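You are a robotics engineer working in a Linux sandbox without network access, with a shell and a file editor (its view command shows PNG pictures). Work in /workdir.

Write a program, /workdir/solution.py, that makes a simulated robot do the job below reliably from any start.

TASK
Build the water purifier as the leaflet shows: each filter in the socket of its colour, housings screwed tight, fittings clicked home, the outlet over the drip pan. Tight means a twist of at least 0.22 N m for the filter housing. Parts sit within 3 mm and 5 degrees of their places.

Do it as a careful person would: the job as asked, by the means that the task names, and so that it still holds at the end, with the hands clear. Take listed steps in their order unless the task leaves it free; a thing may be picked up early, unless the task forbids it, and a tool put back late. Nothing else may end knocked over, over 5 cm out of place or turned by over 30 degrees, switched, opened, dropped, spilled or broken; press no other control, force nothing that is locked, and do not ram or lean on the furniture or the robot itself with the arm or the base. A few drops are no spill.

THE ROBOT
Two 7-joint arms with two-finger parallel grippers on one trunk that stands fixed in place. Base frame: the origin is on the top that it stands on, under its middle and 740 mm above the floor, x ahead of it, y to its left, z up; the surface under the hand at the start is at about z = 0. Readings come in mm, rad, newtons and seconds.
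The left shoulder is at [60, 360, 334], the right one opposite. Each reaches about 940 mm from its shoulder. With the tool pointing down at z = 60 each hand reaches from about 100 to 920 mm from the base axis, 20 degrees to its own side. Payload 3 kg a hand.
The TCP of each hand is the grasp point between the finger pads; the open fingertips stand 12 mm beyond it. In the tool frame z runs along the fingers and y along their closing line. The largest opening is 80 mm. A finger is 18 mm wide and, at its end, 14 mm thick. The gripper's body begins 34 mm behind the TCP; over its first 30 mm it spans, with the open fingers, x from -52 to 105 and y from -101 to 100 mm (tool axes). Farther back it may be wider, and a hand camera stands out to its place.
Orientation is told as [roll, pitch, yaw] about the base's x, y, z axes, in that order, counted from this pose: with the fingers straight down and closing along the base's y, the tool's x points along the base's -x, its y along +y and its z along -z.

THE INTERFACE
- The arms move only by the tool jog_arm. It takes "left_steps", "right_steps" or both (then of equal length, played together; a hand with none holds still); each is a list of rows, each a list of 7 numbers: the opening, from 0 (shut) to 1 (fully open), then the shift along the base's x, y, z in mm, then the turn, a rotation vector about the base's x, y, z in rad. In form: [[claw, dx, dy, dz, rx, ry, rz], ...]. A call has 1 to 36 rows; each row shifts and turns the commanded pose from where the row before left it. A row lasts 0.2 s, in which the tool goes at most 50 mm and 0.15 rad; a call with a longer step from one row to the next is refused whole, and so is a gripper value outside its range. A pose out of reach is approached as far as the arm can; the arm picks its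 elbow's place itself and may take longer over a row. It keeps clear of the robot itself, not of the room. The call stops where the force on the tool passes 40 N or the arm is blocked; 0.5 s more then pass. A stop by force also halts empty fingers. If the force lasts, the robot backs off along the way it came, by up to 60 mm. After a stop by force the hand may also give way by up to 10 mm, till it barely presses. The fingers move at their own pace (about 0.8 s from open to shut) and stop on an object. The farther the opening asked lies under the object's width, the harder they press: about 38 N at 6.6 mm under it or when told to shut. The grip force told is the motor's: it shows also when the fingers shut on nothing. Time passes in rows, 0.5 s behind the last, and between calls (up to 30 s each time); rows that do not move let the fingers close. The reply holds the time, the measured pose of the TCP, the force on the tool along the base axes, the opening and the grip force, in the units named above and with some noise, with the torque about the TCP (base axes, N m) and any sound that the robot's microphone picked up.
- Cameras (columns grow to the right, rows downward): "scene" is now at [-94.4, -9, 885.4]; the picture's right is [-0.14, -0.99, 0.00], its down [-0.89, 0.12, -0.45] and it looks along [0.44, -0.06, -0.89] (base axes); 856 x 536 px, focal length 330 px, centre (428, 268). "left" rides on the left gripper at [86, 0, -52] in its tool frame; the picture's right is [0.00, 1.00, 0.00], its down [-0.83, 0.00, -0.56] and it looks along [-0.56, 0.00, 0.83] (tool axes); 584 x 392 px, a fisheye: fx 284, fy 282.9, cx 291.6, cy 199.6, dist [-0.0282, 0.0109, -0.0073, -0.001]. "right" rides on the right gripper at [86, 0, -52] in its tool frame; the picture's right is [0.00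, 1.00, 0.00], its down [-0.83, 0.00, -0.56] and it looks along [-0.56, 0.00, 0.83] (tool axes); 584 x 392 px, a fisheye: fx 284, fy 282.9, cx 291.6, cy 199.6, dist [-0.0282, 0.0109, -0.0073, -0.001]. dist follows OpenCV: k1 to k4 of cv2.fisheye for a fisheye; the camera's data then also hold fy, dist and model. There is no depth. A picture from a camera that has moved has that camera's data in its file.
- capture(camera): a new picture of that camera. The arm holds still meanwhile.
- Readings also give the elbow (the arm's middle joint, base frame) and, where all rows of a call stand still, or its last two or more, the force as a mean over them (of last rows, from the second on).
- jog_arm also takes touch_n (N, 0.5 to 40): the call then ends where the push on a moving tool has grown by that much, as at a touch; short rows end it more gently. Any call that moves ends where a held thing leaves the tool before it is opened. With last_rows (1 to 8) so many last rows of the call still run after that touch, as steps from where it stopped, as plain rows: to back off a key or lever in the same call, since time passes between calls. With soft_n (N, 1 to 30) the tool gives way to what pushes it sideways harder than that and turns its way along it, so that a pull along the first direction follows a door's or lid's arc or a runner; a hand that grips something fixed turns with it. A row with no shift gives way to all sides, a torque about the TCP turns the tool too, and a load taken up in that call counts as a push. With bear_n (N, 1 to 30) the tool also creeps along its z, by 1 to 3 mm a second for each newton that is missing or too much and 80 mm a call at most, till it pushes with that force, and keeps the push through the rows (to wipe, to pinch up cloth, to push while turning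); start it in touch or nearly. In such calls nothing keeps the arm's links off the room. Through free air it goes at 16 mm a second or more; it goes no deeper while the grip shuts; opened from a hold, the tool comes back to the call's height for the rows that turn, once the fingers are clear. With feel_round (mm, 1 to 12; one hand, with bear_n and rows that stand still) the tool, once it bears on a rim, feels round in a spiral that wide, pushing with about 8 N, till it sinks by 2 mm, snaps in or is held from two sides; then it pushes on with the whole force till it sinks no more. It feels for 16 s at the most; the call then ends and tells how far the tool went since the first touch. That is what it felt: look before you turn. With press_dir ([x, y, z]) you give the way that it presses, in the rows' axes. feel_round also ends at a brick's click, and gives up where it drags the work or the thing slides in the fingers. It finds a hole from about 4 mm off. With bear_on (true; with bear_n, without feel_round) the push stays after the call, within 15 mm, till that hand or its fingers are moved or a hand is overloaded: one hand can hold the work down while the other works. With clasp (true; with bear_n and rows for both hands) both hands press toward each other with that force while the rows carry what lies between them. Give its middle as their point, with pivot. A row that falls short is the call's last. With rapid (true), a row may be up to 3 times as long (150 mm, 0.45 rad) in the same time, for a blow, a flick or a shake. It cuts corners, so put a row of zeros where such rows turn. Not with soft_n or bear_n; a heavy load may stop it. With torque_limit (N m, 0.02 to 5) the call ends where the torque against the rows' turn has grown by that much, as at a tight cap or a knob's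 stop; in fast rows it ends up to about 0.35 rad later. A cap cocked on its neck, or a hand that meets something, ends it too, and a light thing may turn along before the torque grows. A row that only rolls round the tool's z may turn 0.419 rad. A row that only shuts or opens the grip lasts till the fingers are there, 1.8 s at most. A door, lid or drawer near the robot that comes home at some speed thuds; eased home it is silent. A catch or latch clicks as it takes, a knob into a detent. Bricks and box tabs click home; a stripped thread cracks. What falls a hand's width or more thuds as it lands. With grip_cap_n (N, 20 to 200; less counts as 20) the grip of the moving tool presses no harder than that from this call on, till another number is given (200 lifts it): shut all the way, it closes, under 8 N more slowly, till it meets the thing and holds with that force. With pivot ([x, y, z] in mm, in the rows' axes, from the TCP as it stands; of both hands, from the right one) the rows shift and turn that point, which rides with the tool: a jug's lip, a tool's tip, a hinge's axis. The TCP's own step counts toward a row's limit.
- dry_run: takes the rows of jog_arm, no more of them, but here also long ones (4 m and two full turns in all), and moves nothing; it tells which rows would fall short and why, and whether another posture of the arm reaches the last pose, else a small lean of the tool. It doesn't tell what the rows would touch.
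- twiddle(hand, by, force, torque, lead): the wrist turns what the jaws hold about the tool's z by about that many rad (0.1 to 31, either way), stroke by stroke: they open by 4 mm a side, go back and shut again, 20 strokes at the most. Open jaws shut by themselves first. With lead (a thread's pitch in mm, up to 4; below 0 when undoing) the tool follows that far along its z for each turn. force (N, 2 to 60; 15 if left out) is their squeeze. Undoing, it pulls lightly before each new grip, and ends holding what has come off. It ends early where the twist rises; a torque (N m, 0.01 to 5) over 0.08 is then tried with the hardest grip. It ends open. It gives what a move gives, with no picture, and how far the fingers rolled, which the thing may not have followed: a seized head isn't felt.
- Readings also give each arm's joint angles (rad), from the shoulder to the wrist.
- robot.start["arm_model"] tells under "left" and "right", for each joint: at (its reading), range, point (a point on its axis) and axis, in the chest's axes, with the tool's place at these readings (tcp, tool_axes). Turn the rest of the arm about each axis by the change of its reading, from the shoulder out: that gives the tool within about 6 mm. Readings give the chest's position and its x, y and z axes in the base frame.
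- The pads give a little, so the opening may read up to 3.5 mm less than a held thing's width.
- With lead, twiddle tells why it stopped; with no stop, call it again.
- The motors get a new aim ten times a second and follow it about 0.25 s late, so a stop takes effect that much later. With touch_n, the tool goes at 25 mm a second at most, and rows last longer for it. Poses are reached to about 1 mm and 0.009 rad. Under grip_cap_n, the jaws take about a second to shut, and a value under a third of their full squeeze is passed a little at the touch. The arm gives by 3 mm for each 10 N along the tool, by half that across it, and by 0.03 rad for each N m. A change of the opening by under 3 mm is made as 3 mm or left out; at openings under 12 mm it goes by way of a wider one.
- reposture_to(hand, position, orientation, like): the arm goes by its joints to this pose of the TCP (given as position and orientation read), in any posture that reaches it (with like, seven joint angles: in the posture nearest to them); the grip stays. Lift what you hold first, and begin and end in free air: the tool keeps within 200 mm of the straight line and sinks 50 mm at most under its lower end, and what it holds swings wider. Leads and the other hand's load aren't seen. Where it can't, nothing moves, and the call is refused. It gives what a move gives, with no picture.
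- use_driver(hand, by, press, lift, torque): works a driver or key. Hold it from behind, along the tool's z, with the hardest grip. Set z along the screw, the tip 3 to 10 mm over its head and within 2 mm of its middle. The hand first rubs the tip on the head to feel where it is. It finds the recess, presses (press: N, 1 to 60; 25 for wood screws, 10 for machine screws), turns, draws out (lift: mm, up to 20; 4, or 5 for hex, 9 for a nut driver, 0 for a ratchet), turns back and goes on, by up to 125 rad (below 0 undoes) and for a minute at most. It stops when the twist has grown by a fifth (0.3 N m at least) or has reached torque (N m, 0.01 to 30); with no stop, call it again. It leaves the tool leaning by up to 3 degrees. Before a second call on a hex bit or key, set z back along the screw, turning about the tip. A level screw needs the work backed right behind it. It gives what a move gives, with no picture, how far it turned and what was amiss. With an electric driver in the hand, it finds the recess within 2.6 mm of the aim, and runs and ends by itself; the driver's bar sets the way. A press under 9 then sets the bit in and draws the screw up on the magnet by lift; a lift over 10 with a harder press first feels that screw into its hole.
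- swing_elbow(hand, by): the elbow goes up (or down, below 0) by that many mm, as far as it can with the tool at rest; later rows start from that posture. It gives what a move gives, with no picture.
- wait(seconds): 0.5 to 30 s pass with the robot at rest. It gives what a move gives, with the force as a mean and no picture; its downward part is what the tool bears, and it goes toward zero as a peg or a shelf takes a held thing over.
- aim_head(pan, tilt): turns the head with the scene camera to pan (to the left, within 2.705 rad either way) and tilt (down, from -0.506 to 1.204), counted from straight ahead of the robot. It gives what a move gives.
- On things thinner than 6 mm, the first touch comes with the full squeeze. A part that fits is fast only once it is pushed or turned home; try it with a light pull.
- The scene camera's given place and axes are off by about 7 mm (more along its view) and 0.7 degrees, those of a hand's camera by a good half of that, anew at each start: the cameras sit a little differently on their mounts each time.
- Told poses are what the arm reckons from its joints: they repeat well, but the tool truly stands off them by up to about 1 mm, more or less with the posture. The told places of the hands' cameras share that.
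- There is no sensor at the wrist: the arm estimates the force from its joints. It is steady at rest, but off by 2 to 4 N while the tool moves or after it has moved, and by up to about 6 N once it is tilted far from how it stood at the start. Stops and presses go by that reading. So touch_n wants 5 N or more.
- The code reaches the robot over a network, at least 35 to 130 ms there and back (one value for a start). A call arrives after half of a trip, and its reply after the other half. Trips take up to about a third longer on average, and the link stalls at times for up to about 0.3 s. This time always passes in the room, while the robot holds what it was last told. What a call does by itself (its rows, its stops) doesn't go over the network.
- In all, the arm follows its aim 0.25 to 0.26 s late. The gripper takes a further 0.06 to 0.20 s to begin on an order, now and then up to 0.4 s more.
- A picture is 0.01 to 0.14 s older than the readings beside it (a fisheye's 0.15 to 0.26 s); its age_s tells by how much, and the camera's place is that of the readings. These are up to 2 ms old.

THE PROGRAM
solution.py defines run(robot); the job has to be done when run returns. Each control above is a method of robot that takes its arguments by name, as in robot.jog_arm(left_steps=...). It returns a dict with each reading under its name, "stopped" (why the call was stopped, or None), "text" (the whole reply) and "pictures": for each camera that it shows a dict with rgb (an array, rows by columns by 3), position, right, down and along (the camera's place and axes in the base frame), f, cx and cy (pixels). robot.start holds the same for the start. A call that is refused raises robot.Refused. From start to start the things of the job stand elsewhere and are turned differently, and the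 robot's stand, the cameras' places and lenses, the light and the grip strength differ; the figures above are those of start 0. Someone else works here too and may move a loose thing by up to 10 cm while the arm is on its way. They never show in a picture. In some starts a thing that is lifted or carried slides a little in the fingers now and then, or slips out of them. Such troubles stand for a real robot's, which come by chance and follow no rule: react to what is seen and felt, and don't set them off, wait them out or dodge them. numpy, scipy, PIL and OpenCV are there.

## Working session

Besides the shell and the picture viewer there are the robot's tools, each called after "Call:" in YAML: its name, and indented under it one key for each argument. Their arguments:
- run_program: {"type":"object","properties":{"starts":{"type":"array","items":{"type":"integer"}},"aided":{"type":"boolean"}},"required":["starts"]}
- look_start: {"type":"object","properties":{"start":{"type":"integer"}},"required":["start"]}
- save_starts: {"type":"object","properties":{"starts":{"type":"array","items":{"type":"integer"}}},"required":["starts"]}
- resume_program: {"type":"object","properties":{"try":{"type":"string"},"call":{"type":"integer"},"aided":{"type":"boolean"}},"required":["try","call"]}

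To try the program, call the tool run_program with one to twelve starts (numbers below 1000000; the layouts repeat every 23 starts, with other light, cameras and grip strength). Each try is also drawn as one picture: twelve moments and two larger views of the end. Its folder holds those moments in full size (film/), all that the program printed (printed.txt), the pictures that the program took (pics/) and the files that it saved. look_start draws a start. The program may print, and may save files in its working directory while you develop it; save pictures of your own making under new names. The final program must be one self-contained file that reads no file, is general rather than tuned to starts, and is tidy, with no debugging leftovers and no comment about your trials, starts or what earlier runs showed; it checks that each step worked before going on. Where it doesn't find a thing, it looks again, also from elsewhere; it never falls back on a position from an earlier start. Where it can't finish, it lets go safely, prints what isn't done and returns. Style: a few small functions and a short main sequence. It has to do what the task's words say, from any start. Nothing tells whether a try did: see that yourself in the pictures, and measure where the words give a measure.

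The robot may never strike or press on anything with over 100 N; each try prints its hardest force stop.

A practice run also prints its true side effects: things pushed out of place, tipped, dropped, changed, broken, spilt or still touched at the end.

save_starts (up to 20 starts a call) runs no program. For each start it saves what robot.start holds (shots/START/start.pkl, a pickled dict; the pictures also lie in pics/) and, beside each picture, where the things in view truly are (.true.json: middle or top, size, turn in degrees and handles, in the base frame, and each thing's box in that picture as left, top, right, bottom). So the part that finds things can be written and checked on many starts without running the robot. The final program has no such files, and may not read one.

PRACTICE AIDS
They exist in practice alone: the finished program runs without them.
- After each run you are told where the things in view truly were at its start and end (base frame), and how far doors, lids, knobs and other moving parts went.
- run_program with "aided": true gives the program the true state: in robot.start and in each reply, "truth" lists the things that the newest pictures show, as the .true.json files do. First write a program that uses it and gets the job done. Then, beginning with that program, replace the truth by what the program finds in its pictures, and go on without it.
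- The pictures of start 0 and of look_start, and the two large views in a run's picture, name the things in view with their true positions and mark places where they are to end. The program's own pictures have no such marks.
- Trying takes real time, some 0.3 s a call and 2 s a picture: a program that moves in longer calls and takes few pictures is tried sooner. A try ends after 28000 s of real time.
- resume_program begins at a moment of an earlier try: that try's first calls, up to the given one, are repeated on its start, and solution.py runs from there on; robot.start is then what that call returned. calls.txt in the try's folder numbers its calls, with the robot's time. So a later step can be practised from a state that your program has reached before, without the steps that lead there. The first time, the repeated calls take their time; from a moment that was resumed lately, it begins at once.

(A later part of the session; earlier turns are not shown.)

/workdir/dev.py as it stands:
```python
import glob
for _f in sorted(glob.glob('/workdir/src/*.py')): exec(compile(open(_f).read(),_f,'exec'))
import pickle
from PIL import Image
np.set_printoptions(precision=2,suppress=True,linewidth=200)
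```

```bash
cd /workdir; cat src/35_view.py src/40_plan.py src/50_robot.py
```

```text
# ---------------------------------------------------------------- pictures

EYE = frame((86, 0, -52), rot(1, -.5991) @ rot(2, QUARTER))
WOOD_RGB = np.array([90, 61, 39.])


def sample(image, uv, how=cv2.INTER_LINEAR):
    return cv2.remap(image, uv.astype(np.float32), None, how)


def ramp(value, low, high):
    return np.clip((value - low) / (high - low), 0, 1)


def likeness(rgb):
    """How much pixels look like each of the kit's colours, from 0 to 1."""
    r, light, b = np.moveaxis(np.log(np.maximum(rgb, 0) + 6), -1, 0)
    red, blue = r - light - .04, b - light + .07
    plain = ramp(np.hypot(red, blue), .24, .08)
    pale = plain * ramp(light, 3.95, 4.3)
    beige = ramp(-blue - red, .02, .07) * ramp(np.abs(red - .03), .16, .08) * ramp(light, 4, 4.4)
    return np.stack([ramp(red, .06, .17) * ramp(light, 3.3, 3.7), pale * (.6 + .4 * ramp(light, 4.6, 4.85)),
                     np.maximum(plain * ramp(light, 4.3, 4), ramp(light, 4, 3.5) * ramp(red, -.2, -.1)),
                     ramp(blue - red, .1, .5), ramp(-red - blue, .2, .6) * ramp(red, 0, -.15), beige,
                     np.maximum(pale * (1 - .4 * ramp(light, 4.65, 4.9)), .5 * ramp(np.hypot(red, blue), .42, .3) * ramp(light, 3.7, 4)),
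                     ramp(np.hypot(red, blue), .3, .12)], -1)


class Camera:
    """What is learnt about a camera: how it sits on its mount and how it renders colour."""

    def __init__(self):
        self.mount, self.woods = np.eye(4), []

    def move(self, T):
        self.mount = self.mount @ T

    def gain(self, rgb):
        r, g, b = np.moveaxis(rgb, -1, 0)
        wood = rgb[(r > 1.25 * g) & (g > 1.15 * b) & (r > 35)]
        if len(self.woods) < 5 and len(wood) > 8000:
            self.woods.append(np.median(wood, 0))
        return WOOD_RGB / np.mean(self.woods or [WOOD_RGB], 0)


class View:
    """A picture with its lens, its place and the pixels that the robot itself hides."""

    def __init__(self, picture, camera, robot_balls):
        self.lens, self.camera = picture, camera
        rgb = picture['rgb'].astype(np.float32)
        self.rgb = (rgb * camera.gain(rgb)).astype(np.float32)
        axes = np.array([picture[k] for k in ('right', 'down', 'along')]).T
        self.told = frame(picture['position'], Rotation.from_matrix(axes).as_matrix())
        self.open = np.zeros(rgb.shape[:2], np.uint8)
        self.open[3:-3, 3:-3] = 1
        if 'dist' in picture:
            self.open &= cv2.circle(0 * self.open, (round(picture['cx']), round(picture['cy'])), 280, 1, -1)
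        rim = np.c_[np.cos(np.arange(16) * np.pi / 8), np.sin(np.arange(16) * np.pi / 8)]
        for ball in carry(inv(self.pose), robot_balls):
            centre, radius = ball[:3], 1.15 * ball[3] + 2
            if norm(centre) > max(45, radius) and centre[2] > -radius:
                across = np.linalg.svd(centre[None])[2][1:]
                outline = self.pixels(centre * np.sqrt(1 - (radius / norm(centre)) ** 2) + radius * rim @ across)
                cv2.fillPoly(self.open, [outline.clip(-5000, 5000).astype(np.int32)], 0)

    @property
    def pose(self):
        return self.told @ self.camera.mount

    def move(self, T):
        self.told = self.told @ T

    def pixels(self, p):
        """Where points in the camera's frame show."""
        lens = self.lens
        r = np.hypot(p[..., 0], p[..., 1]) + 1e-9
        t = np.arctan2(r, p[..., 2])
        bent = t * np.polyval([*lens['dist'][::-1], 1], np.minimum(t * t, 2)) if 'dist' in lens else np.tan(t.clip(0, 1.5))
        return p[..., :2] * (bent / r)[..., None] * (lens['f'], lens.get('fy', lens['f'])) + (lens['cx'], lens['cy'])

    def project(self, points):
        return self.pixels(apply(inv(self.pose), points))

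    def cover(self, things, rim=5):
        """The pixels that the things take up, and a rim round them."""
        mask = np.zeros_like(self.open)
        for thing in things:
            for solid in thing.shape:
                outline = self.project(apply(thing.pose, solid.edges[:, :3])).astype(np.int32)
                cv2.fillConvexPoly(mask, cv2.convexHull(outline), 1)
        return cv2.dilate(mask, np.ones((rim, rim), np.uint8))


def viewpoints(target, distance, slants):
    """Tool poses from which a hand's camera has the target in the clear part of its picture."""
    eye = shift(z=distance) @ turn(1, -.15) @ frame(R=[[0, 1, 0], [1, 0, 0], [0, 0, -1]])
    return (frame(target) @ ALL_ROUND[:, None] @ turn(1, slants) @ eye @ inv(EYE)).reshape(-1, 4, 4)


# ---------------------------------------------------------------- planning

HOVER = 90
SWEEP = np.array([650, 650, 450, 550, 280, 280, 130])


class Thing:
    """A shape at a pose; doubt is the gap, in mm, that an arm keeps from it at the least."""

    def __init__(self, shape, pose, doubt, kind=None):
        self.shape, self.pose, self.doubt, self.kind = shape, pose, doubt, kind
        self.seat, self.failed = None, []

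    @property
    def middle(self):
        return self.pose[:3, 3] + (self.pose[:3, :3] @ self.kind.middle if self.kind else 0)


class Clutter:
    """Things and balls to keep clear of."""

    def __init__(self, things, balls=(), reach=4):
        blocks = [(thing.pose @ solid.at, solid.half, solid.profile is not None, solid.bore, 0, thing.doubt)
                  for thing in things for solid in thing.shape]
        blocks += [(frame(ball[:3]), np.zeros(3), False, 0, ball[3], 15) for ball in balls]
        poses, self.half, self.turned, self.bore, self.radius, self.doubt = map(np.array, zip(*blocks))
        self.inverse, self.centre = inv(poses)[:, :3], poses[:, :3, 3]
        self.reach = norm(self.half, axis=1) + self.radius + reach * self.doubt

    def room(self, balls):
        """The gap round each ball, counted in doubts, up to four."""
        flat = balls.reshape(-1, 4)
        i, j = np.nonzero(cdist(flat[:, :3], self.centre) - flat[:, 3:] < self.reach)
        p = np.einsum('nij,nj->ni', self.inverse[j], np.c_[flat[i, :3], np.ones(len(i))])
        turned = self.turned[j]
        p[turned, 0], p[turned, 1] = np.hypot(p[turned, 0], p[turned, 1]), 0
        d = np.abs(p) - self.half[j]
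        d[:, 0] = np.where(self.bore[j] > 0, np.maximum(d[:, 0], self.bore[j] - p[:, 0]), d[:, 0])
        gap = norm(np.maximum(d, 0), axis=1) + np.minimum(d.max(1), 0) - self.radius[j] - flat[i, 3]
        room = np.full(len(flat), 4.)
        np.minimum.at(room, i, gap / self.doubt[j])
        return room.reshape(balls.shape[:-1])


def arm_room(side, clutter, q, in_hand):
    """The least room that postures leave to the clutter and to the arm itself."""
    balls = arm_balls(side, q, in_hand)
    coarse = balls[6][..., ::2, :]
    shoulder = ball_gap(np.concatenate(balls[4:6] + [coarse], -2), np.concatenate(balls[:2], -2))
    forearm = ball_gap(coarse, np.concatenate(balls[2:4] + [balls[4][..., :3, :]], -2))
    return np.minimum(clutter.room(np.concatenate(balls[1:], -2)).min(-1), np.minimum(shoulder - 25, forearm) / 6)


def rate(side, clutter, tools, hands, hover=HOVER):
    """For each tool pose, the cost and the posture of the best way to come down on it; inf where there is none."""
    costs, best = np.full(len(tools), np.inf), np.zeros((len(tools), 7))
    hands = np.broadcast_to(hands, (len(tools), *hands.shape[-2:]))
    room = clutter.room(carry(tools, hands))
    k = np.flatnonzero(room.min(1) > 1)
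    for lift in (.2, .5, 1):
        room[k] = np.minimum(room[k], clutter.room(carry(shift(z=lift * hover) @ tools[k], hands[k])))
        k = k[room[k].min(1) > 1]
    q, index = postures(side, tools[k])
    index = k[index]
    order = np.lexsort((strain(q), index))
    rank = np.arange(len(order)) - np.searchsorted(index[order], index[order])
    order = order[np.isin(rank, (0, 2, 5, 9, 14, 20, 28))]
    if len(order):
        q, index = q[order], index[order]
        above, reached = follow(side, q, shift(z=hover) @ tools[index])
        links = np.minimum(arm_room(side, clutter, q, hands[index, ::9] - (0, 0, 0, 8)),
                           arm_room(side, clutter, above, hands[index]))
        cost = (np.maximum(strain(q), strain(above)) + 2 * ((above - q) ** 2).sum(1) + .3 * (4 - links) ** 2
                + .5 * (4 - np.sort(room[index], 1)[:, :12].mean(1)) ** 2)
        cost[~reached | (links < 1)] = np.inf
        order = np.argsort(-cost)
        costs[index[order]], best[index[order]] = cost[order], q[order]
    return costs, best


def route(side, clutter, start, goal, in_hand):
    """Postures that lead from start to goal with room to spare, found by growing a tree from either end."""
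    random = np.random.default_rng()
    for spare in (18, 8, 0):
        balls = in_hand + (0, 0, 0, spare)
        ends = arm_room(side, clutter, np.array([start, goal]), balls)

        def clear(a, b):
            q = np.linspace(a, b, int(norm((b - a) * SWEEP) / 14) + 2)
            away = norm((q[:, None] - [start, goal]) * SWEEP, axis=-1)
            wanted = np.minimum(2, (ends - .1 + np.maximum(0, away - 25) / 20).min(1))
            return all((arm_room(side, clutter, q[k::4], balls) > wanted[k::4]).all() for k in range(min(4, len(q))))

        if clear(start, goal):
            return [goal]
        trees = [[start]], [[goal]]
        for attempt in range(250):
            near = start + random.random() * (goal - start) + random.normal(0, .25 + attempt / 200, 7)
            via = np.clip(near + random.random() * .4 * (PARKED - near), LIMITS[0] + .1, LIMITS[1] - .1)
            if arm_room(side, clutter, via, balls) < 2:
                continue
            joined = []
            for tree in trees:
                branch = min(tree, key=lambda path: norm((path[-1] - via) * SWEEP))
                if clear(branch[-1], via):
                    tree.append(branch + [via])
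                    joined.append(tree[-1])
            if len(joined) == 2:
                path, short = joined[0] + joined[1][-2::-1], [start]
                while len(path) > 1:
                    path = path[next((k for k in range(len(path) - 1, 1, -1) if clear(path[0], path[k])), 1):]
                    short.append(path[0])
                return short[1:]
    raise Trouble(f'no free way for the {side} arm')


# ---------------------------------------------------------------- the robot

class Arm:
    """One arm; load is the part in its fingers, held that part's pose in the tool frame, hold its arm and grasp."""

    def __init__(self, cell, side):
        self.cell, self.side = cell, side
        self.opening = min(80., self.gap)
        self.load = self.held = self.hold = None

    def read(self, name):
        return np.array(self.cell.reading[f'{self.side}_{name}'], float)

    @property
    def gap(self):
        return float(self.read('finger_gap'))

    @property
    def joints(self):
        return self.read('joint angles')

    @property
    def tool(self):
        return frame(self.read('position'), Rotation.from_euler('xyz', self.read('orientation')).as_matrix()) @ DOWN

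    def in_hand(self):
        hand = hand_balls(self.gap)
        return np.vstack([hand, carry(self.held, self.load.kind.balls)]) if self.load else hand

    def clutter(self, things=None, now=False):
        """The things to keep clear of, with the other arm where it is now or else where it parks."""
        other = next(arm for arm in self.cell.arms if arm is not self)
        balls = np.vstack(arm_balls(other.side, other.joints if now else PARKED, np.array([(0, 0, -65, 115.)])))
        return Clutter(self.cell.bounds + (self.cell.things() if things is None else things), balls)

    def play(self, rows, **options):
        """Plays rows of shift and turn; tells why they were stopped, if they were."""
        rows = [[self.opening / 80, *map(float, row)] for row in rows]
        return self.cell.call('jog_arm', **{self.side + '_steps': rows}, **options)['stopped']

    def way_to(self, goal):
        return np.r_[(goal - self.tool)[:3, 3], rotvec(goal @ inv(self.tool))]

    def jog(self, goal, step=20., **options):
        """Goes straight toward a tool pose close by; tells why it was stopped, if it was."""
        way = self.way_to(goal)
        count = min(36, int(max(norm(way[:3]) / step, norm(way[3:]) / .1)) + 1)
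        return self.play([way / count] * count, **options)

    def go(self, goal, **options):
        """Goes straight to a tool pose close by, and makes sure that it got there."""
        stopped = self.jog(goal, **options)
        if stopped or norm(self.way_to(goal) * (1, 1, 1, 60, 60, 60)) > 4:
            raise Trouble(f'the {self.side} hand was hindered: {stopped or "it fell short"}')

    def grip(self, opening, **options):
        self.opening = float(opening)
        self.play([np.zeros(6)], **options)

    def press(self, force, rows=5, **options):
        self.play([np.zeros(6)] * rows, bear_n=force, press_dir=[0, 0, -1], **options)

    def swing(self, q, depth=0):
        """Goes straight by the joints to a posture, in pieces that the robot accepts."""
        start = self.joints
        path = link_frames(self.side, np.linspace(start, q, 9))[1]
        sag = min(path[0, 2, 3], path[-1, 2, 3]) - path[:, 2, 3].min()
        bulge = norm(path[:, :3, 3] - np.linspace(path[0, :3, 3], path[-1, :3, 3], 9), axis=1).max()
        if sag < 25 and bulge < 100:
            angles = Rotation.from_matrix((path[-1] @ DOWN)[:3, :3]).as_euler('xyz')
            try:
                stopped = self.cell.call('reposture_to', hand=self.side, position=path[-1, :3, 3].tolist(),
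                                         orientation=angles.tolist(), like=q.tolist())['stopped']
            except self.cell.robot.Refused as why:
                log('refused', depth, why, start, q)
            else:
                if stopped or np.abs(self.joints - q).max() > .25:
                    raise Trouble(f'the {self.side} arm was hindered: {stopped or "it took another posture"}')
                return
        if depth < 3:
            self.swing((start + q) / 2, depth + 1)
            self.swing(q, depth + 1)
        else:
            self.go(path[-1], touch_n=15)

    def travel(self, q):
        if np.abs(q - self.joints).max() > .01:
            for via in route(self.side, self.clutter(now=True), self.joints, q, self.in_hand()):
                self.swing(via)

    def reach(self, goal):
        """Goes through free air to a tool pose close by, keeping its posture."""
        q, reached = follow(self.side, self.joints, goal)
        if not reached:
            raise Trouble(f'the {self.side} arm cannot reach on from here')
        self.swing(q)


class Cell:
    """The robot and what is known of the things round it."""

    def __init__(self, robot):
        self.robot, self.reading, self.heard = robot, robot.start, ''
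        self.arms = [Arm(self, side) for side in MIRROR]
        self.cameras = {name: Camera() for name in (*MIRROR, 'scene')}
        self.bounds = [Thing([box(WOOD, (-1500, -1500, -50), (1500, 1500, 0), step=5000)], np.eye(4), 1.5),
                       Thing([box(DARK, (-190, -110, 800), (-50, 110, 1000), step=5000)], np.eye(4), 10),
                       *(Thing([lathe(WHITE, [(103, 0), (103, 200)])], shift(60, y), 2) for y in (-360, 360))]
        self.fixtures, self.parts = robot_fixtures(), [Thing(kind.shape, None, 3, kind) for kind in KIT]
        self.base, self.active = Thing(BASE, None, 1.5), self.arms[0]

    def call(self, name, **arguments):
        self.reading = getattr(self.robot, name)(**arguments)
        note(self, name, arguments)
        self.heard += ''.join(line for line in self.reading['text'].splitlines() if line.startswith('heard'))
        for arm in self.arms:
            if arm.load and arm.gap < max(1, arm.load.kind.widths[arm.hold[1]] - 6):
                part, arm.load, part.pose = arm.load, None, None
                raise Trouble(f'the {part.kind.name} slipped out of the fingers')
        return self.reading

    def look(self, name):
        self.call('wait', seconds=.5)
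        balls = np.vstack([np.vstack(arm_balls(arm.side, arm.joints, hand_balls(arm.gap))) for arm in self.arms])
        reply = self.robot.capture(camera=name)
        dump(self, name, reply, balls)
        return View(reply['pictures'][name], self.cameras[name], balls)

    def use(self, arm, q):
        """Takes an arm to a posture, with the other one out of its way."""
        for other in self.arms:
            if other is not arm:
                other.travel(PARKED)
        self.active = arm
        arm.travel(q)

    def things(self, *but):
        but += tuple(arm.load for arm in self.arms)
        return [thing for thing in [*self.fixtures, self.base, *self.parts] if thing.pose is not None and thing not in but]

    def loose(self, kind=None):
        return [part for part in self.parts if part.seat is None and kind in (None, part.kind)]

    def move_base(self, pose):
        self.base.pose = pose
        for part in self.parts:
            if part.seat is not None:
                part.pose = pose @ part.seat


def robot_fixtures():
    """The arms' feet and the post that bears the head."""
    foot = [lathe(WHITE, [(74, 0), (74, 60)]), lathe(WHITE, [(64, 60), (64, 150)]),
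            box(WHITE, (-155, -95, 0), (-20, 95, 100), step=50)]
    post = [lathe(DARK, [(52, 0), (52, 45)]), box(DARK, (-40, -30, 45), (85, 30, 95), step=50),
            *(rod(DARK, (-.1 * z, 0, z), (-.1 * z - 15, 0, z + 150), 30) for z in range(0, 900, 150))]
    return [Thing(post, np.eye(4), 6), *(Thing(foot, shift(60, y), 5) for y in (-360, 360))]
```

```bash
cd /workdir; cat src/60_fit.py src/70_survey.py
```

```text
# ---------------------------------------------------------------- fitting shapes to pictures

FLAT = (20, 20, .15, .001, .001, .3)


class Sight:
    """The edges of a thing that a picture should show, with nothing before them."""

    def __init__(self, view, thing, others=()):
        self.view, self.thing = view, thing
        edges = np.vstack([np.c_[solid.edges, np.full(len(solid.edges), solid.colour)] for solid in thing.shape
                           if solid.colour != WOOD])
        T = inv(view.pose) @ thing.pose
        ray = unit(inv(T)[:3, 3] - edges[:, :3])
        first, second = ((edges[:, k:k + 3] * ray).sum(1) > 0 for k in (6, 9))
        keep = np.flatnonzero((first != second) | (first & second & (edges[:, 12] > 0)))
        whole = len(keep)
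        keep = keep[sample(view.open, view.pixels(apply(T, edges[None, keep, :3])), cv2.INTER_NEAREST)[0] > 0]
        framed = len(keep) / whole
        keep = keep[::len(keep) // 900 + 1]
        path = edges[keep, None, :3] + ray[keep, None] * np.geomspace(.8, 110, 28)[:, None]
        clear = distance(thing.shape, np.eye(4), path).min(1, initial=1) > -.25
        bare = clear.sum()
        if len(others) and len(keep):
            path = apply(thing.pose, edges[keep, None, :3] + ray[keep, None] * np.geomspace(3, 330, 30)[:, None])
            before = norm(path - view.pose[:3, 3], axis=-1)
            room = Clutter(others, reach=0).room(np.concatenate([path, 0 * path[..., :1]], -1))
            clear &= ((room > 0) | (before > np.minimum.accumulate(before, 1))).all(1)
        self.edges, self.outline = edges[keep[clear]], (first != second)[keep[clear]]
        self.inside, self.clear = view.cover([thing], 1), framed * clear.sum() / max(bare, 1)
        self.support = self.seen = self.agreement = 0.

    def measure(self, width):
        """For each edge sample: how far off, in pixels, the picture has it, how surely, and how a shift moves it."""
        T, pixels = inv(self.view.pose) @ self.thing.pose, self.view.pixels
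        p = apply(T, self.edges[:, :3])
        uv = pixels(p)
        slope = np.stack([pixels(p + .1 * axis) - uv for axis in np.eye(3)], -1) * 10
        along, outward = (np.einsum('nij,nj->ni', slope, v @ T[:3, :3].T)
                          for v in (self.edges[:, 3:6], self.edges[:, 6:9] + self.edges[:, 9:12]))
        across = unit(along)[:, ::-1] * (1, -1)
        across *= np.where((across * outward).sum(1) < 0, -1, 1)[:, None]
        steps = np.arange(-2 * np.ceil(2.5 * width) - 7, 2 * np.ceil(2.5 * width) + 8) / 2
        lines = uv[:, None] + steps[:, None] * across[:, None]
        rgb = sum(sample(self.view.rgb, lines + k * unit(along)[:, None], cv2.INTER_CUBIC) for k in (-1, 0, 1)) / 3
        own = np.take_along_axis(likeness(rgb), self.edges[:, 13, None, None].astype(int), -1)[..., 0]
        inner, outer, steps = own[:, :-8], own[:, 8:], steps[4:-4]
        contrast = norm(rgb[:, 5:-3] - rgb[:, 3:-5], axis=-1)
        gate = np.where(self.outline[:, None], .05 + .3 * inner + ramp(inner - outer, 0, .5), .05 + .3 * np.maximum(inner, outer))
        peaks = np.zeros_like(contrast)
        peaks[:, 1:-1] = (contrast[:, 1:-1] >= contrast[:, :-2]) & (contrast[:, 1:-1] > contrast[:, 2:])
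        strength = peaks * gate * contrast / (contrast + 12)
        i, k = np.arange(len(p)), (strength * np.exp(-.5 * (steps / width) ** 2)).argmax(1).clip(1, len(steps) - 2)
        a, b, c = (contrast[i, k + j] for j in (-1, 0, 1))
        offsets = steps[k] + np.clip(.25 * (c - a) / np.maximum(2 * b - a - c, 1e-3), -.25, .25)
        length = np.minimum(1, norm(along, axis=1))
        middle = len(steps) // 2
        rim = length * self.outline * (sample(self.inside, (uv + 3 * across)[None], cv2.INTER_NEAREST)[0] == 0)
        self.seen = rim.sum()
        sharp = (np.abs(offsets) < 1) * ramp(b, 4, 12) * inner[:, middle]
        self.support = rim @ np.maximum(ramp((inner - outer)[:, middle], 0, .5), .7 * sharp) / (self.seen + 1e-9)
        self.agreement = (length * (np.abs(offsets) < 1) * ramp(b, 2, 8)).sum() / length.sum()
        return offsets, strength[i, k] * length, p, np.einsum('ni,nij->nj', across, slope)


def fit(sights, unknowns, widths):
    """Moves the unknowns till the edges lie on those in the pictures, searching ever more narrowly.

    An unknown is a thing, a camera or a view, with its six spreads and the frame they count in (for a thing)."""
    sights = [sight for sight in sights if len(sight.edges) > 8]
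    prior = np.concatenate([spreads for _, spreads, _ in unknowns]) ** -2.
    total = np.zeros(len(prior))
    for width in widths if sights else ():
        rows = []
        for sight in sights:
            offsets, weights, p, pull = sight.measure(width)
            J = np.zeros((len(p), len(unknowns), 6))
            for k, (unknown, _, F) in enumerate(unknowns):
                if unknown is sight.thing:
                    T = inv(F) @ sight.view.pose
                    J[:, k] = np.c_[pull @ T[:3, :3].T, np.cross(apply(T, p), pull @ T[:3, :3].T)]
                elif unknown in (sight.view, sight.view.camera):
                    J[:, k] = -np.c_[pull, np.cross(p, pull)]
            rows.append(np.c_[offsets, weights, J.reshape(len(p), -1)])
        rows, step = np.vstack(rows), np.zeros(len(prior))
        offsets, J = rows[:, 0], rows[:, 2:]
        for scale in (2, 1.2, .8, .6, .5, .5):
            weighted = J.T * rows[:, 1] / (1 + ((offsets - J @ step) / (scale * width)) ** 2) ** 2 / width ** 2
            step = np.linalg.solve(weighted @ J + np.diag(prior), weighted @ offsets - prior * total)
        total += step
        for (unknown, _, F), move in zip(unknowns, step.reshape(-1, 6)):
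            if F is None:
                unknown.move(nudge(move))
            else:
                unknown.pose = F @ nudge(move) @ inv(F) @ unknown.pose


def settle(thing, views, others, spreads=FLAT, widths=(5, 4, 3, 2, 1.5, 1, 1), about=None):
    """Fits a thing's pose to the pictures; tells what share of its outline they bear out."""
    others = [other for other in others if other is not thing]
    for stage in (widths[:-3], widths[-3:]):
        sights = [Sight(view, thing, others) for view in views]
        fit(sights, [(thing, spreads, frame(thing.middle) if about is None else about)], stage)
    seen = np.array([sight.seen for sight in sights])
    return seen @ [.75 * sight.support + .25 * sight.agreement for sight in sights] / (seen.sum() + 5)


# ---------------------------------------------------------------- finding things

class Chart:
    """What colours the pictures agree on, in layers over a part of the table."""

    def __init__(self, views, known, low, high, heights=(4, 11, 18, 25.5, 44, 68, 94), cell=4.):
        self.heights, self.cell = np.array(heights, float), cell
        grid = np.meshgrid(self.heights, *(np.arange(a - 25 * cell, b + 25 * cell, cell) for a, b in zip(low, high)), indexing='ij')
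        self.points = np.stack(grid[1:] + grid[:1], -1).astype(np.float32)
        points = self.points.reshape(-1, self.points.shape[2], 3)
        votes, total = np.zeros(points.shape[:2] + (8,), np.float32), np.zeros(points.shape[:2], np.float32)
        free = np.zeros_like(total)
        for view in views:
            p = apply(inv(view.pose).astype(np.float32), points)
            uv, colours = view.pixels(p), likeness(cv2.GaussianBlur(view.rgb, (0, 0), .6))
            usable = sample(view.open & ~view.cover(known), uv, cv2.INTER_NEAREST)
            seen = np.dstack([sample(np.ascontiguousarray(half), uv) for half in (colours[..., :4], colours[..., 4:])])
            weight = usable * (400 / norm(p, axis=-1).clip(300)) ** 4
            votes += seen * weight[..., None]
            total += weight
            free = np.maximum(free, usable * seen[..., WOOD])
        votes /= total[..., None] + .02
        votes[..., WOOD] = np.where(total < .02, .5, (votes[..., WOOD] + free) / 2)
        self.votes = votes.reshape(self.points.shape[:3] + (8,))
        inner = ((self.points[0, ..., :2] > low) & (self.points[0, ..., :2] < high)).all(-1)
        bare = np.minimum(self.votes[0, ..., WOOD], 1.1 - self.votes[-1, ..., WHITE])
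        self.cells = np.flatnonzero(inner & (cv2.erode(bare, np.ones((round(60 / cell),) * 2)) < .6))

    def probes(self, shape, pose, reach):
        """Points within a shape and round it, with the colours that they should have and their weights."""
        span = np.arange(-reach, reach, self.cell / 2)
        points = np.stack(np.meshgrid(span, span, np.r_[1.5, self.heights], indexing='ij'), -1)
        gaps = np.array([solid.distance(apply(inv(pose), points)) for solid in shape])
        gap, colour = gaps.min(0), np.array([solid.colour for solid in shape])[gaps.argmin(0)]
        around = (gap.min(2, keepdims=True) > self.cell) & (gap < 2.5 * self.cell) & (points[..., 2] > 2)
        groups = [(gap < .5) & (colour == c) & (points[..., 2] > 2) for c in np.unique(colour) if c != WOOD]
        groups = [(points[g], colour[g]) for g in groups if g.any()] + [(points[around], colour[around] * WOOD)]
        picks = [np.random.default_rng(0).permutation(len(c))[:70] for _, c in groups]
        shares = np.array([len(c) for _, c in groups[:-1]]) ** .3
        weights = np.concatenate([np.full(len(k), w / len(k)) for k, w in zip(picks, [*shares / shares.sum(), 1])])
        return *(np.concatenate([group[i][k] for group, k in zip(groups, picks)]) for i in (0, 1)), weights

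    def matches(self, shape, pose, reach, yaws, count):
        """The poses on the table that fit a shape best, with their scores; pose has it resting about the origin."""
        points, colours, weights = self.probes(shape, pose, reach)
        _, rows, columns, _ = self.votes.shape
        layers = np.abs(points[:, 2:] - self.heights).argmin(1) * rows * columns
        scores = []
        for yaw in yaws:
            steps = np.round(points @ rot(2, yaw)[:2].T / self.cell).astype(int) @ (columns, 1)
            scores.append(self.votes.take(self.cells[:, None] * 8 + (layers + steps) * 8 + colours, mode='clip') @ weights - 1)
        scores, places, found = np.array(scores), self.points[0].reshape(-1, 3)[self.cells] * (1, 1, 0), []
        while len(found) < count and scores.size and scores.max() > .1:
            i, k = np.unravel_index(scores.argmax(), scores.shape)
            found.append((scores[i, k], frame(places[k], rot(2, yaws[i])) @ pose))
            scores[np.ix_(np.cos(yaws - yaws[i]) > .5, norm(places - places[k], axis=1) < 25)] = 0
        return found


def upright(pose):
    return pose[2, 2] > .9


def centred(kind, rest):
    return shift(*-apply(rest, kind.middle[None])[0, :2]) @ rest


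def candidates(chart, kind, rest, count):
    pose, turns = centred(kind, rest), len(kind.alike) if upright(rest) else 1
    reach = norm(apply(pose, kind.balls[:, :3])[:, :2], axis=1).max()
    return chart.matches(kind.shape, pose, reach + 12, np.arange(0, 2 * np.pi / turns, 7 / reach if turns < 3 else 7), count)


def overlaps(thing, others):
    balls = carry(thing.pose, thing.kind.balls) * (1, 1, 1, 0)
    return any(distance(other.shape, other.pose, balls[:, :3]).min() < -2 or other.kind and norm(other.middle - thing.middle) < 24
               for other in others if norm(other.middle - thing.middle) < 350)


def nearest_views(views, point, count):
    """The views that show a point best: from close by, well within the picture and not behind the robot."""
    def flaw(view):
        spots = point + 25 * np.r_[np.eye(3)[:2], -np.eye(3)[:2], np.zeros((1, 3))]
        shown = sample(view.open, view.project(spots)[None], cv2.INTER_NEAREST).mean()
        return norm(view.pose[:3, 3] - point) / (shown + .01)
    return sorted(views, key=flaw)[:count]


def recognise(views, known, lost, low, high):
    """Gives the lost parts the poses at which the pictures show such parts, where they do."""
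    chart, known = Chart(views, known, low, high), list(known)
    for kind in PLAINEST_FIRST:
        wanted, offers = [part for part in lost if part.kind is kind], []
        for rest in kind.rests if wanted else ():
            matches = [(score, Thing(kind.shape, pose, 0, kind)) for score, pose in candidates(chart, kind, rest, 16)]
            for score, guess in [match for match in matches if not overlaps(match[1], known)][:2 * len(wanted) + 2]:
                if sum(merit > score + .9 for merit, _, _ in offers) < len(wanted):
                    support = settle(guess, nearest_views(views, guess.middle, 3), known, widths=(3, 2, 2, 1.5, 1, 1))
                    offers.append((score + support, support, guess))
        for merit, support, guess in sorted(offers, key=lambda offer: -offer[0]):
            taken = wanted and support > .5 and not overlaps(guess, known)
            OFFERS.append((guess, merit - support, support, bool(taken)))
            if taken:
                known.append(wanted.pop())
                known[-1].pose = guess.pose


# ---------------------------------------------------------------- looking round

TABLE = np.array([850, 1400])


def find_table(view):
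    """The middle of the table top, where a rectangle of its size covers the most wood."""
    x, y = np.meshgrid(np.arange(-250, 1000, 5.), np.arange(-1400, 1400, 5.), indexing='ij')
    uv = view.project(np.stack([x, y, 0 * x], -1))
    r, g, b = np.moveaxis(sample(view.rgb, uv), -1, 0)
    votes = sample(view.open, uv, cv2.INTER_NEAREST) * (((r > 1.3 * g) & (g > 1.2 * b)) - .3)
    score = cv2.boxFilter(votes, -1, TABLE[::-1] // 5, borderType=cv2.BORDER_CONSTANT)
    best = score > score.max() - .002
    return np.array([x[best].mean(), y[best].mean(), 0])


def walls(middle):
    """Bounds behind the table and at both its ends."""
    x, y = TABLE / 2
    shape = [box(WHITE, low, high, step=5000) for low, high in (
        ((x + 20, -2000, -700), (x + 300, 2000, 1500)), ((-1500, y + 20, -700), (1500, y + 300, 1500)),
        ((-1500, -y - 400, -700), (1500, -y - 150, 1500)))]
    return Thing(shape, frame(middle), 15)


def look_from(cell, tools, sides=MIRROR):
    """Takes a hand to the easiest of these poses, the other one out of its way, and takes a picture."""
    choices = []
    for arm in cell.arms:
        if arm.side in sides:
            costs, q = rate(arm.side, arm.clutter(), tools, arm.in_hand(), hover=0)
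            costs += .15 * ((q - arm.joints) ** 2).sum(1)
            choices.append((costs.min(), q[costs.argmin()], arm))
    cost, q, arm = min(choices, key=lambda choice: choice[0])
    if np.isfinite(cost):
        cell.use(arm, q)
        return cell.look(arm.side)


@contextlib.contextmanager
def unknown_space(cell, shape):
    """Keeps the arms out of a space in which unseen things may stand."""
    cell.bounds.append(thing := Thing(shape, np.eye(4), 10))
    try:
        yield
    finally:
        cell.bounds.remove(thing)


def survey(cell):
    """Pictures of the whole table from above."""
    views, middle = [], cell.middle
    for k, y in enumerate(np.linspace(-560, 560, 5) + middle[1]):
        for x in np.array([-190, 130])[::(-1) ** k] + middle[0]:
            views.append(look_from(cell, viewpoints((x, y, 0), 440, [0, .2, -.2]), ['left' if y > 0 else 'right']))
    return [view for view in views if view]


def find_base(cell, views):
    chart = Chart(views, cell.fixtures, cell.middle[:2] - TABLE / 2, cell.middle[:2] + TABLE / 2, (20, 38, 56), 8.)
    matches = chart.matches(BASE, np.eye(4), 215, np.arange(0, 2 * np.pi, .05), 1)
    if not matches or matches[0][0] < .45:
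        raise Trouble('the purifier base is not to be seen')
    cell.move_base(matches[0][1])


def calibrate(cell, views):
    """Fits the base's pose and the hand cameras' seats on their mounts to pictures of the base."""
    base = cell.base
    for widths, slack in (((7, 6, 5, 4, 3), .01), ((3, 2, 2, 1.5), .1), ((1.5, 1, 1), .1)):
        unknowns = [(base, (20, 20, .1, .0005, .0005, .1), frame(base.middle))]
        unknowns += [(cell.cameras[side], (4, 4, 6, .008, .008, .008), None) for side in MIRROR]
        unknowns += [(view, np.repeat([slack, slack / 1000], 3), None) for view in views]
        fit([Sight(view, base, cell.fixtures) for view in views], unknowns, widths)


def circle_base(cell):
    """Pictures of the base from several sides, with either hand."""
    views = []
    for arm in sorted(cell.arms, key=lambda arm: -norm(arm.joints - PARKED)):
        for k, spins in enumerate(np.array([[8, 7, 6, 5], [2, 3, 1, 4], [22, 21, 23, 20], [16, 17, 18, 19]])):
            tools = viewpoints(cell.base.middle + (0, 0, TOP), (270, 230)[k % 2], (0, .25, .5))
            views.append(look_from(cell, tools.reshape(24, -1, 4, 4)[spins].reshape(-1, 4, 4), [arm.side]))
    return [view for view in views if view]


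def find_leaflet(cell, views):
    chart = Chart(views, cell.things(), cell.middle[:2] + (0, -400), cell.middle[:2] + (380, 400), (6, 20), 10.)
    matches = chart.matches(LEAFLET, np.eye(4), 250, np.arange(-.5, .5, .03) - QUARTER, 6)
    guesses = [Thing(LEAFLET, pose, 6) for _, pose in matches]
    support = [settle(guess, nearest_views(views, guess.middle, 4), cell.things(), widths=(10, 8, 6, 4, 3, 2, 1.5))
               for guess in guesses]
    log('leaflet', np.round(support, 2))
    if max(support, default=0) < .4:
        raise Trouble('the leaflet is not to be seen')
    return guesses[np.argmax(support)]


def look_round(cell):
    for arm in cell.arms:
        x, y, z = arm.tool[:3, 3]
        arm.jog(shift(min(0, 560 - x), 0, max(0, 450 - z)) @ arm.tool, step=40)
    with unknown_space(cell, [box(WOOD, (-100, -1200, 0), (900, 1200, 110), step=5000),
                              box(WOOD, (560, -1200, 0), (900, 1200, 290), step=5000)]):
        for arm in cell.arms:
            arm.travel(PARKED)
        cell.call('aim_head', pan=0, tilt=1.15)
        cell.middle = find_table(cell.look('scene'))
        cell.bounds.append(walls(cell.middle))
        views = survey(cell)
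        find_base(cell, views)
        close = circle_base(cell)
    calibrate(cell, close + nearest_views(views, cell.base.middle, 6))
    log('base', p6(cell.base.pose), [p6(cell.cameras[side].mount) for side in MIRROR])
    views += close
    cell.fixtures.append(find_leaflet(cell, views))
    recognise(views, cell.things(), cell.parts, cell.middle[:2] - TABLE / 2 + 20, cell.middle[:2] + TABLE / 2 - 20)
    save(cell, 'survey.pkl')
```

```bash
cd /workdir; cat src/75_search.py src/80_choose.py; cat lg.sh; cat dv.py
```

```text
# ---------------------------------------------------------------- looking again

WIDE = (8, 6, 4, 3, 2, 1.5, 1)


def look_at(cell, point, count=3):
    """Pictures of a place from several sides."""
    tools = viewpoints(point, 300, (0, .25, .5)).reshape(count, -1, 4, 4)
    return [view for view in (look_from(cell, group) for group in tools) if view]


def has_left(cell, part, views):
    """Whether pictures that show a part's place well fail to show the part there."""
    sights = [Sight(view, part, cell.things(part)) for view in views]
    shown = [sight.view for sight in sights if sight.clear > .6]
    if not shown:
        return False
    guess = Thing(part.shape, part.pose, 0, part.kind)
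    support = settle(guess, shown, cell.things(part), widths=(3, 2, 1.5, 1, 1))
    if support < .55: log('    left?', part.kind.name, part.middle, '%.2f' % support, [round(s.clear, 2) for s in sights], off(cell, part))
    return support < .35 or norm(guess.middle - part.middle) > 8


def search(cell, spot):
    """Finds the loose parts that have left their places: first round a spot, then all over the table."""
    low, high = cell.middle[:2] - TABLE / 2 + 20, cell.middle[:2] + TABLE / 2 - 20
    for reach in (190, 2000):
        with unknown_space(cell, [lathe(WOOD, [(min(reach, 140), 0), (min(reach, 140), 105)], frame(spot))]):
            views = look_at(cell, spot) if reach < 200 else survey(cell)
        for part in cell.loose():
            if part.pose is not None and norm(part.middle - spot) < reach and has_left(cell, part, views):
                part.pose = None
        lost = [part for part in cell.parts if part.pose is None]
        if lost:
            recognise(views, cell.things(), lost, np.maximum(low, spot[:2] - reach), np.minimum(high, spot[:2] + reach))
        log('  search', reach, [(part.kind.name, None if part.pose is None else p6(part.pose).round()) for part in lost])
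        if all(part.pose is not None for part in lost):
            return


def refind_base(cell):
    views = look_at(cell, cell.base.middle)
    find_base(cell, views)
    settle(cell.base, views, cell.things(), widths=(8, 6, 5, 4, 3, 2, 1.5, 1, 1))
    cell.move_base(cell.base.pose)


# ---------------------------------------------------------------- choosing grasps

DETOUR = 9


class Holds:
    """For each arm and grasp, the cheapest of several poses at which to hold a part, with its cost and posture.

    Askew, the wide open hand comes down at an angle to the part, which the fingers then turn into line."""

    def __init__(self, cell, kind, poses, things, hover=HOVER, askew=False):
        self.hover, self.openings = hover, np.minimum(80, kind.widths + (80 if askew else PLAY))
        poses, hands = poses[:, None] + 0 * kind.grasps, np.tile(kind.hands, (len(poses), 1, 1))
        if askew:
            pivots, hands = frame((poses @ kind.grasps)[..., :3, 3]), hand_balls(80)
            poses = np.concatenate([pivots @ turn(2, angle) @ inv(pivots) @ poses for angle in (-.5, -.3, .3, .5)])
        tools = (poses @ kind.grasps).reshape(-1, 4, 4)
        costs, q = zip(*(rate(arm.side, arm.clutter(things), tools, hands, hover) for arm in cell.arms))
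        costs = np.reshape(costs + 2 * (1 + tools[:, 2, 2]) + 3 * askew, (2, len(poses), -1))
        best, grasps = costs.argmin(1), np.arange(len(kind.grasps))
        self.costs, self.poses = costs.min(1), poses[best, grasps]
        self.q = np.reshape(q, (2, len(poses), -1, 7))[[[0], [1]], best, grasps]


def pickups(cell, part, extra=()):
    """The holds for taking a part up from where it rests; in a tight spot it tries more poses and a shorter way."""
    kind, things = part.kind, [*cell.things(part), Thing(part.shape, part.pose, 1), *extra]
    finer = turn(2, np.arange(72) * np.pi / 36) if len(kind.alike) > 2 else kind.alike
    for turns, hover, askew in ((kind.alike, HOVER, False), (finer, 45, False), (kind.alike, 45, not upright(part.pose))):
        holds = Holds(cell, kind, part.pose @ turns, things, hover, askew)
        for hold in part.failed:
            holds.costs[hold] += 3
        if holds.costs.min() < DETOUR:
            break
    return holds


def towers(cell):
    """The housings as they will stand on the base."""
    return [Thing(HOUSING.shape, cell.base.pose @ seat @ shift(z=8), 2) for seat in SEATS]


def free_spots(cell, part, count=4):
    """Places on the table with much room round them."""
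    spots = np.array([*itertools.product(range(220, 561, 20), cell.middle[1] + np.arange(-600, 601, 20), [15.])])
    room = np.min([distance(thing.shape, thing.pose, spots) for thing in cell.things(part) + cell.bounds[1:]], 0)
    merit = np.where(room > 45, np.minimum(room, 150) - norm(spots[:, :2] - (380, 0), axis=1) / 12, -np.inf)
    found = []
    while len(found) < count and np.isfinite(merit.max()):
        found.append(spots[merit.argmax()] * (1, 1, 0))
        merit[norm(spots - found[-1], axis=1) < 150] = -np.inf
    return found


def stopovers(cell, part):
    """Where a part can be set down for a new grasp: the holds for setting it down and for taking it up again."""
    kind, things, found = part.kind, cell.things(part) + towers(cell), []
    for spot, rest in itertools.product(free_spots(cell, part), kind.rests):
        for yaw in ALL_ROUND[:24 // len(kind.alike) if upright(rest) else 24:3]:
            poses = frame(spot) @ yaw @ centred(kind, rest) @ kind.alike
            if Clutter(things).room(carry(poses[0], kind.balls)).min() > 3.9:
                up = down = Holds(cell, kind, poses, things)
                if upright(rest) and len(kind.leans) > 1:
                    down = Holds(cell, kind, (poses[:, None] @ kind.leans).reshape(-1, 4, 4), things)
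                down.costs += 0 if upright(rest) else 1
                found.append((down, up))
    return found


def choose(cell, part, start, home=None):
    """Given the costs of the holds at its start: the hold for a part, and the holds at home or at a stopover."""
    onward = home.costs if home else np.zeros_like(start)
    goals, ways = [home], onward[None]
    if np.isfinite(start).any() and not (home and (start + onward).min() < DETOUR):
        stops = stopovers(cell, part)
        goals += [down for down, _ in stops]
        for _ in range(2):
            ways = np.array([onward] + [down.costs + DETOUR + (up.costs + ways.min(0)).min() for down, up in stops])
    total = start + ways
    total[0] += 0 if home else np.inf
    log('  plan', part.kind.name, 'direct %.1f best %.1f' % (total[0].min(), total.min()))
    if np.isinf(total.min()):
        raise Blocked(f'no way to move the {part.kind.name}', part)
    goal, *hold = np.unravel_index(total.argmin(), total.shape)
    return tuple(hold), goals[goal]
#!/bin/bash
# compact log view
grep -v "^refused\|  plan " $1/log.txt | sed -E 's/  +/ /g; s/\[ /[/g; s/ \]/]/g; s/stopped in row [0-9]+ \([a-z]+ hand\): the force on the tool changed.*/TOUCH/; s/ M \[[^]]*\]//; s/ None \[\]//; s/([0-9]\.[0-9])[0-9]/\1/g' | cut -c1-${2:-170}
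from dev import *
import dev,os
def views(d,sel=None,cams=None):
    cams=cams or {n:Camera() for n in('left','right','scene')}; V=[]
    for f in sorted(glob.glob(d+'/p[0-9]*.pkl'))[sel or slice(None)]:
        r=pickle.load(open(f,'rb')); v=View(r['reply']['pictures'][r['name']],cams[r['name']],r['balls']); v.r=r; v.name=r['name']; v.truth=r['reply'].get('truth'); V.append(v)
    return V
def u8(a,g=1.4): return np.clip(a*g,0,255).astype(np.uint8)
def tile(ims,cols,out='/workdir/v/a.png'):
    h=max(i.shape[0] for i in ims); w=max(i.shape[1] for i in ims)
    ims=[np.pad(i,((0,h-i.shape[0]),(0,w-i.shape[1]),(0,0))) for i in ims]
    while len(ims)%cols: ims.append(ims[0]*0)
    Image.fromarray(np.vstack([np.hstack(ims[i:i+cols]) for i in range(0,len(ims),cols)])).save(out)
def truths(V):
    out=[]
    for v in V:
        for t in v.truth or []:
            if not any(t['name']==o['name'] and norm(np.subtract(t['centre'],o['centre']))<5 for o in out): out.append(t)
    return out
def overlay(view,things,size=(400,300),others=(),pad=14,whole=False):
    S=[Sight(view,t,[o for o in others if o is not t]) for t in things]
    uv=np.vstack([view.project(apply(s.thing.pose,s.edges[:,:3])) for s in S])
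    if not len(uv): return np.zeros((size[1],size[0],3),np.uint8)
    lo=np.maximum(uv.min(0)-pad,0).astype(int); hi=(uv.max(0)+pad).astype(int)
    if whole: lo=np.zeros(2,int); hi=np.array(view.open.shape[::-1])
    im=u8(view.rgb[lo[1]:hi[1],lo[0]:hi[0]]); s=min(size[0]/im.shape[1],size[1]/im.shape[0])
    im=cv2.resize(im,None,fx=s,fy=s,interpolation=cv2.INTER_CUBIC)
    for p in (uv-lo+.5)*s-.5: cv2.circle(im,(int(p[0]*16),int(p[1]*16)),9,(255,0,255),-1,cv2.LINE_AA,4)
    return im[::-1,::-1].copy()
def mid(d): return np.array([float(x) for x in [l for l in open(d+'/printed.txt') if l.startswith('table')][0].split('[')[1].split(']')[0].split()])
def p6(T): return np.r_[T[:3,3],np.degrees(rotvec(T))]
import json
def rundir(s): return [d for r in('013','017','018','019') for d in glob.glob(f'/workdir/runs/{r}_start{s}')][0]
def shot_truth(s):
    out=[]
    for f in glob.glob(f'/workdir/shots/{s}/pics/*.true.json'):
        d=json.load(open(f))
        for t in (d if isinstance(d,list) else d['things']):
            if not any(norm(np.subtract(t['centre'],o['centre']))<5 for o in out): out.append(t)
    return out
def loadrun(d):
    s=pickle.load(open(d+'/state.pkl','rb')); cams={n:Camera() for n in('left','right','scene')}
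    for n,(m,w) in s['cams'].items(): cams[n].mount,cams[n].woods=m,w
    return views(d,slice(1,19),cams),s
def sheet(d,sel,cols=3,size=(438,294),out='/workdir/v/a.png'):
    V=[v for i,v in enumerate(views(d),1) if i in sel]
    tile([cv2.resize(u8(v.rgb,1.25)[::-1,::-1] if v.name!='scene' else u8(v.rgb,1.25),size,interpolation=cv2.INTER_AREA) for v in V],cols,out)
```

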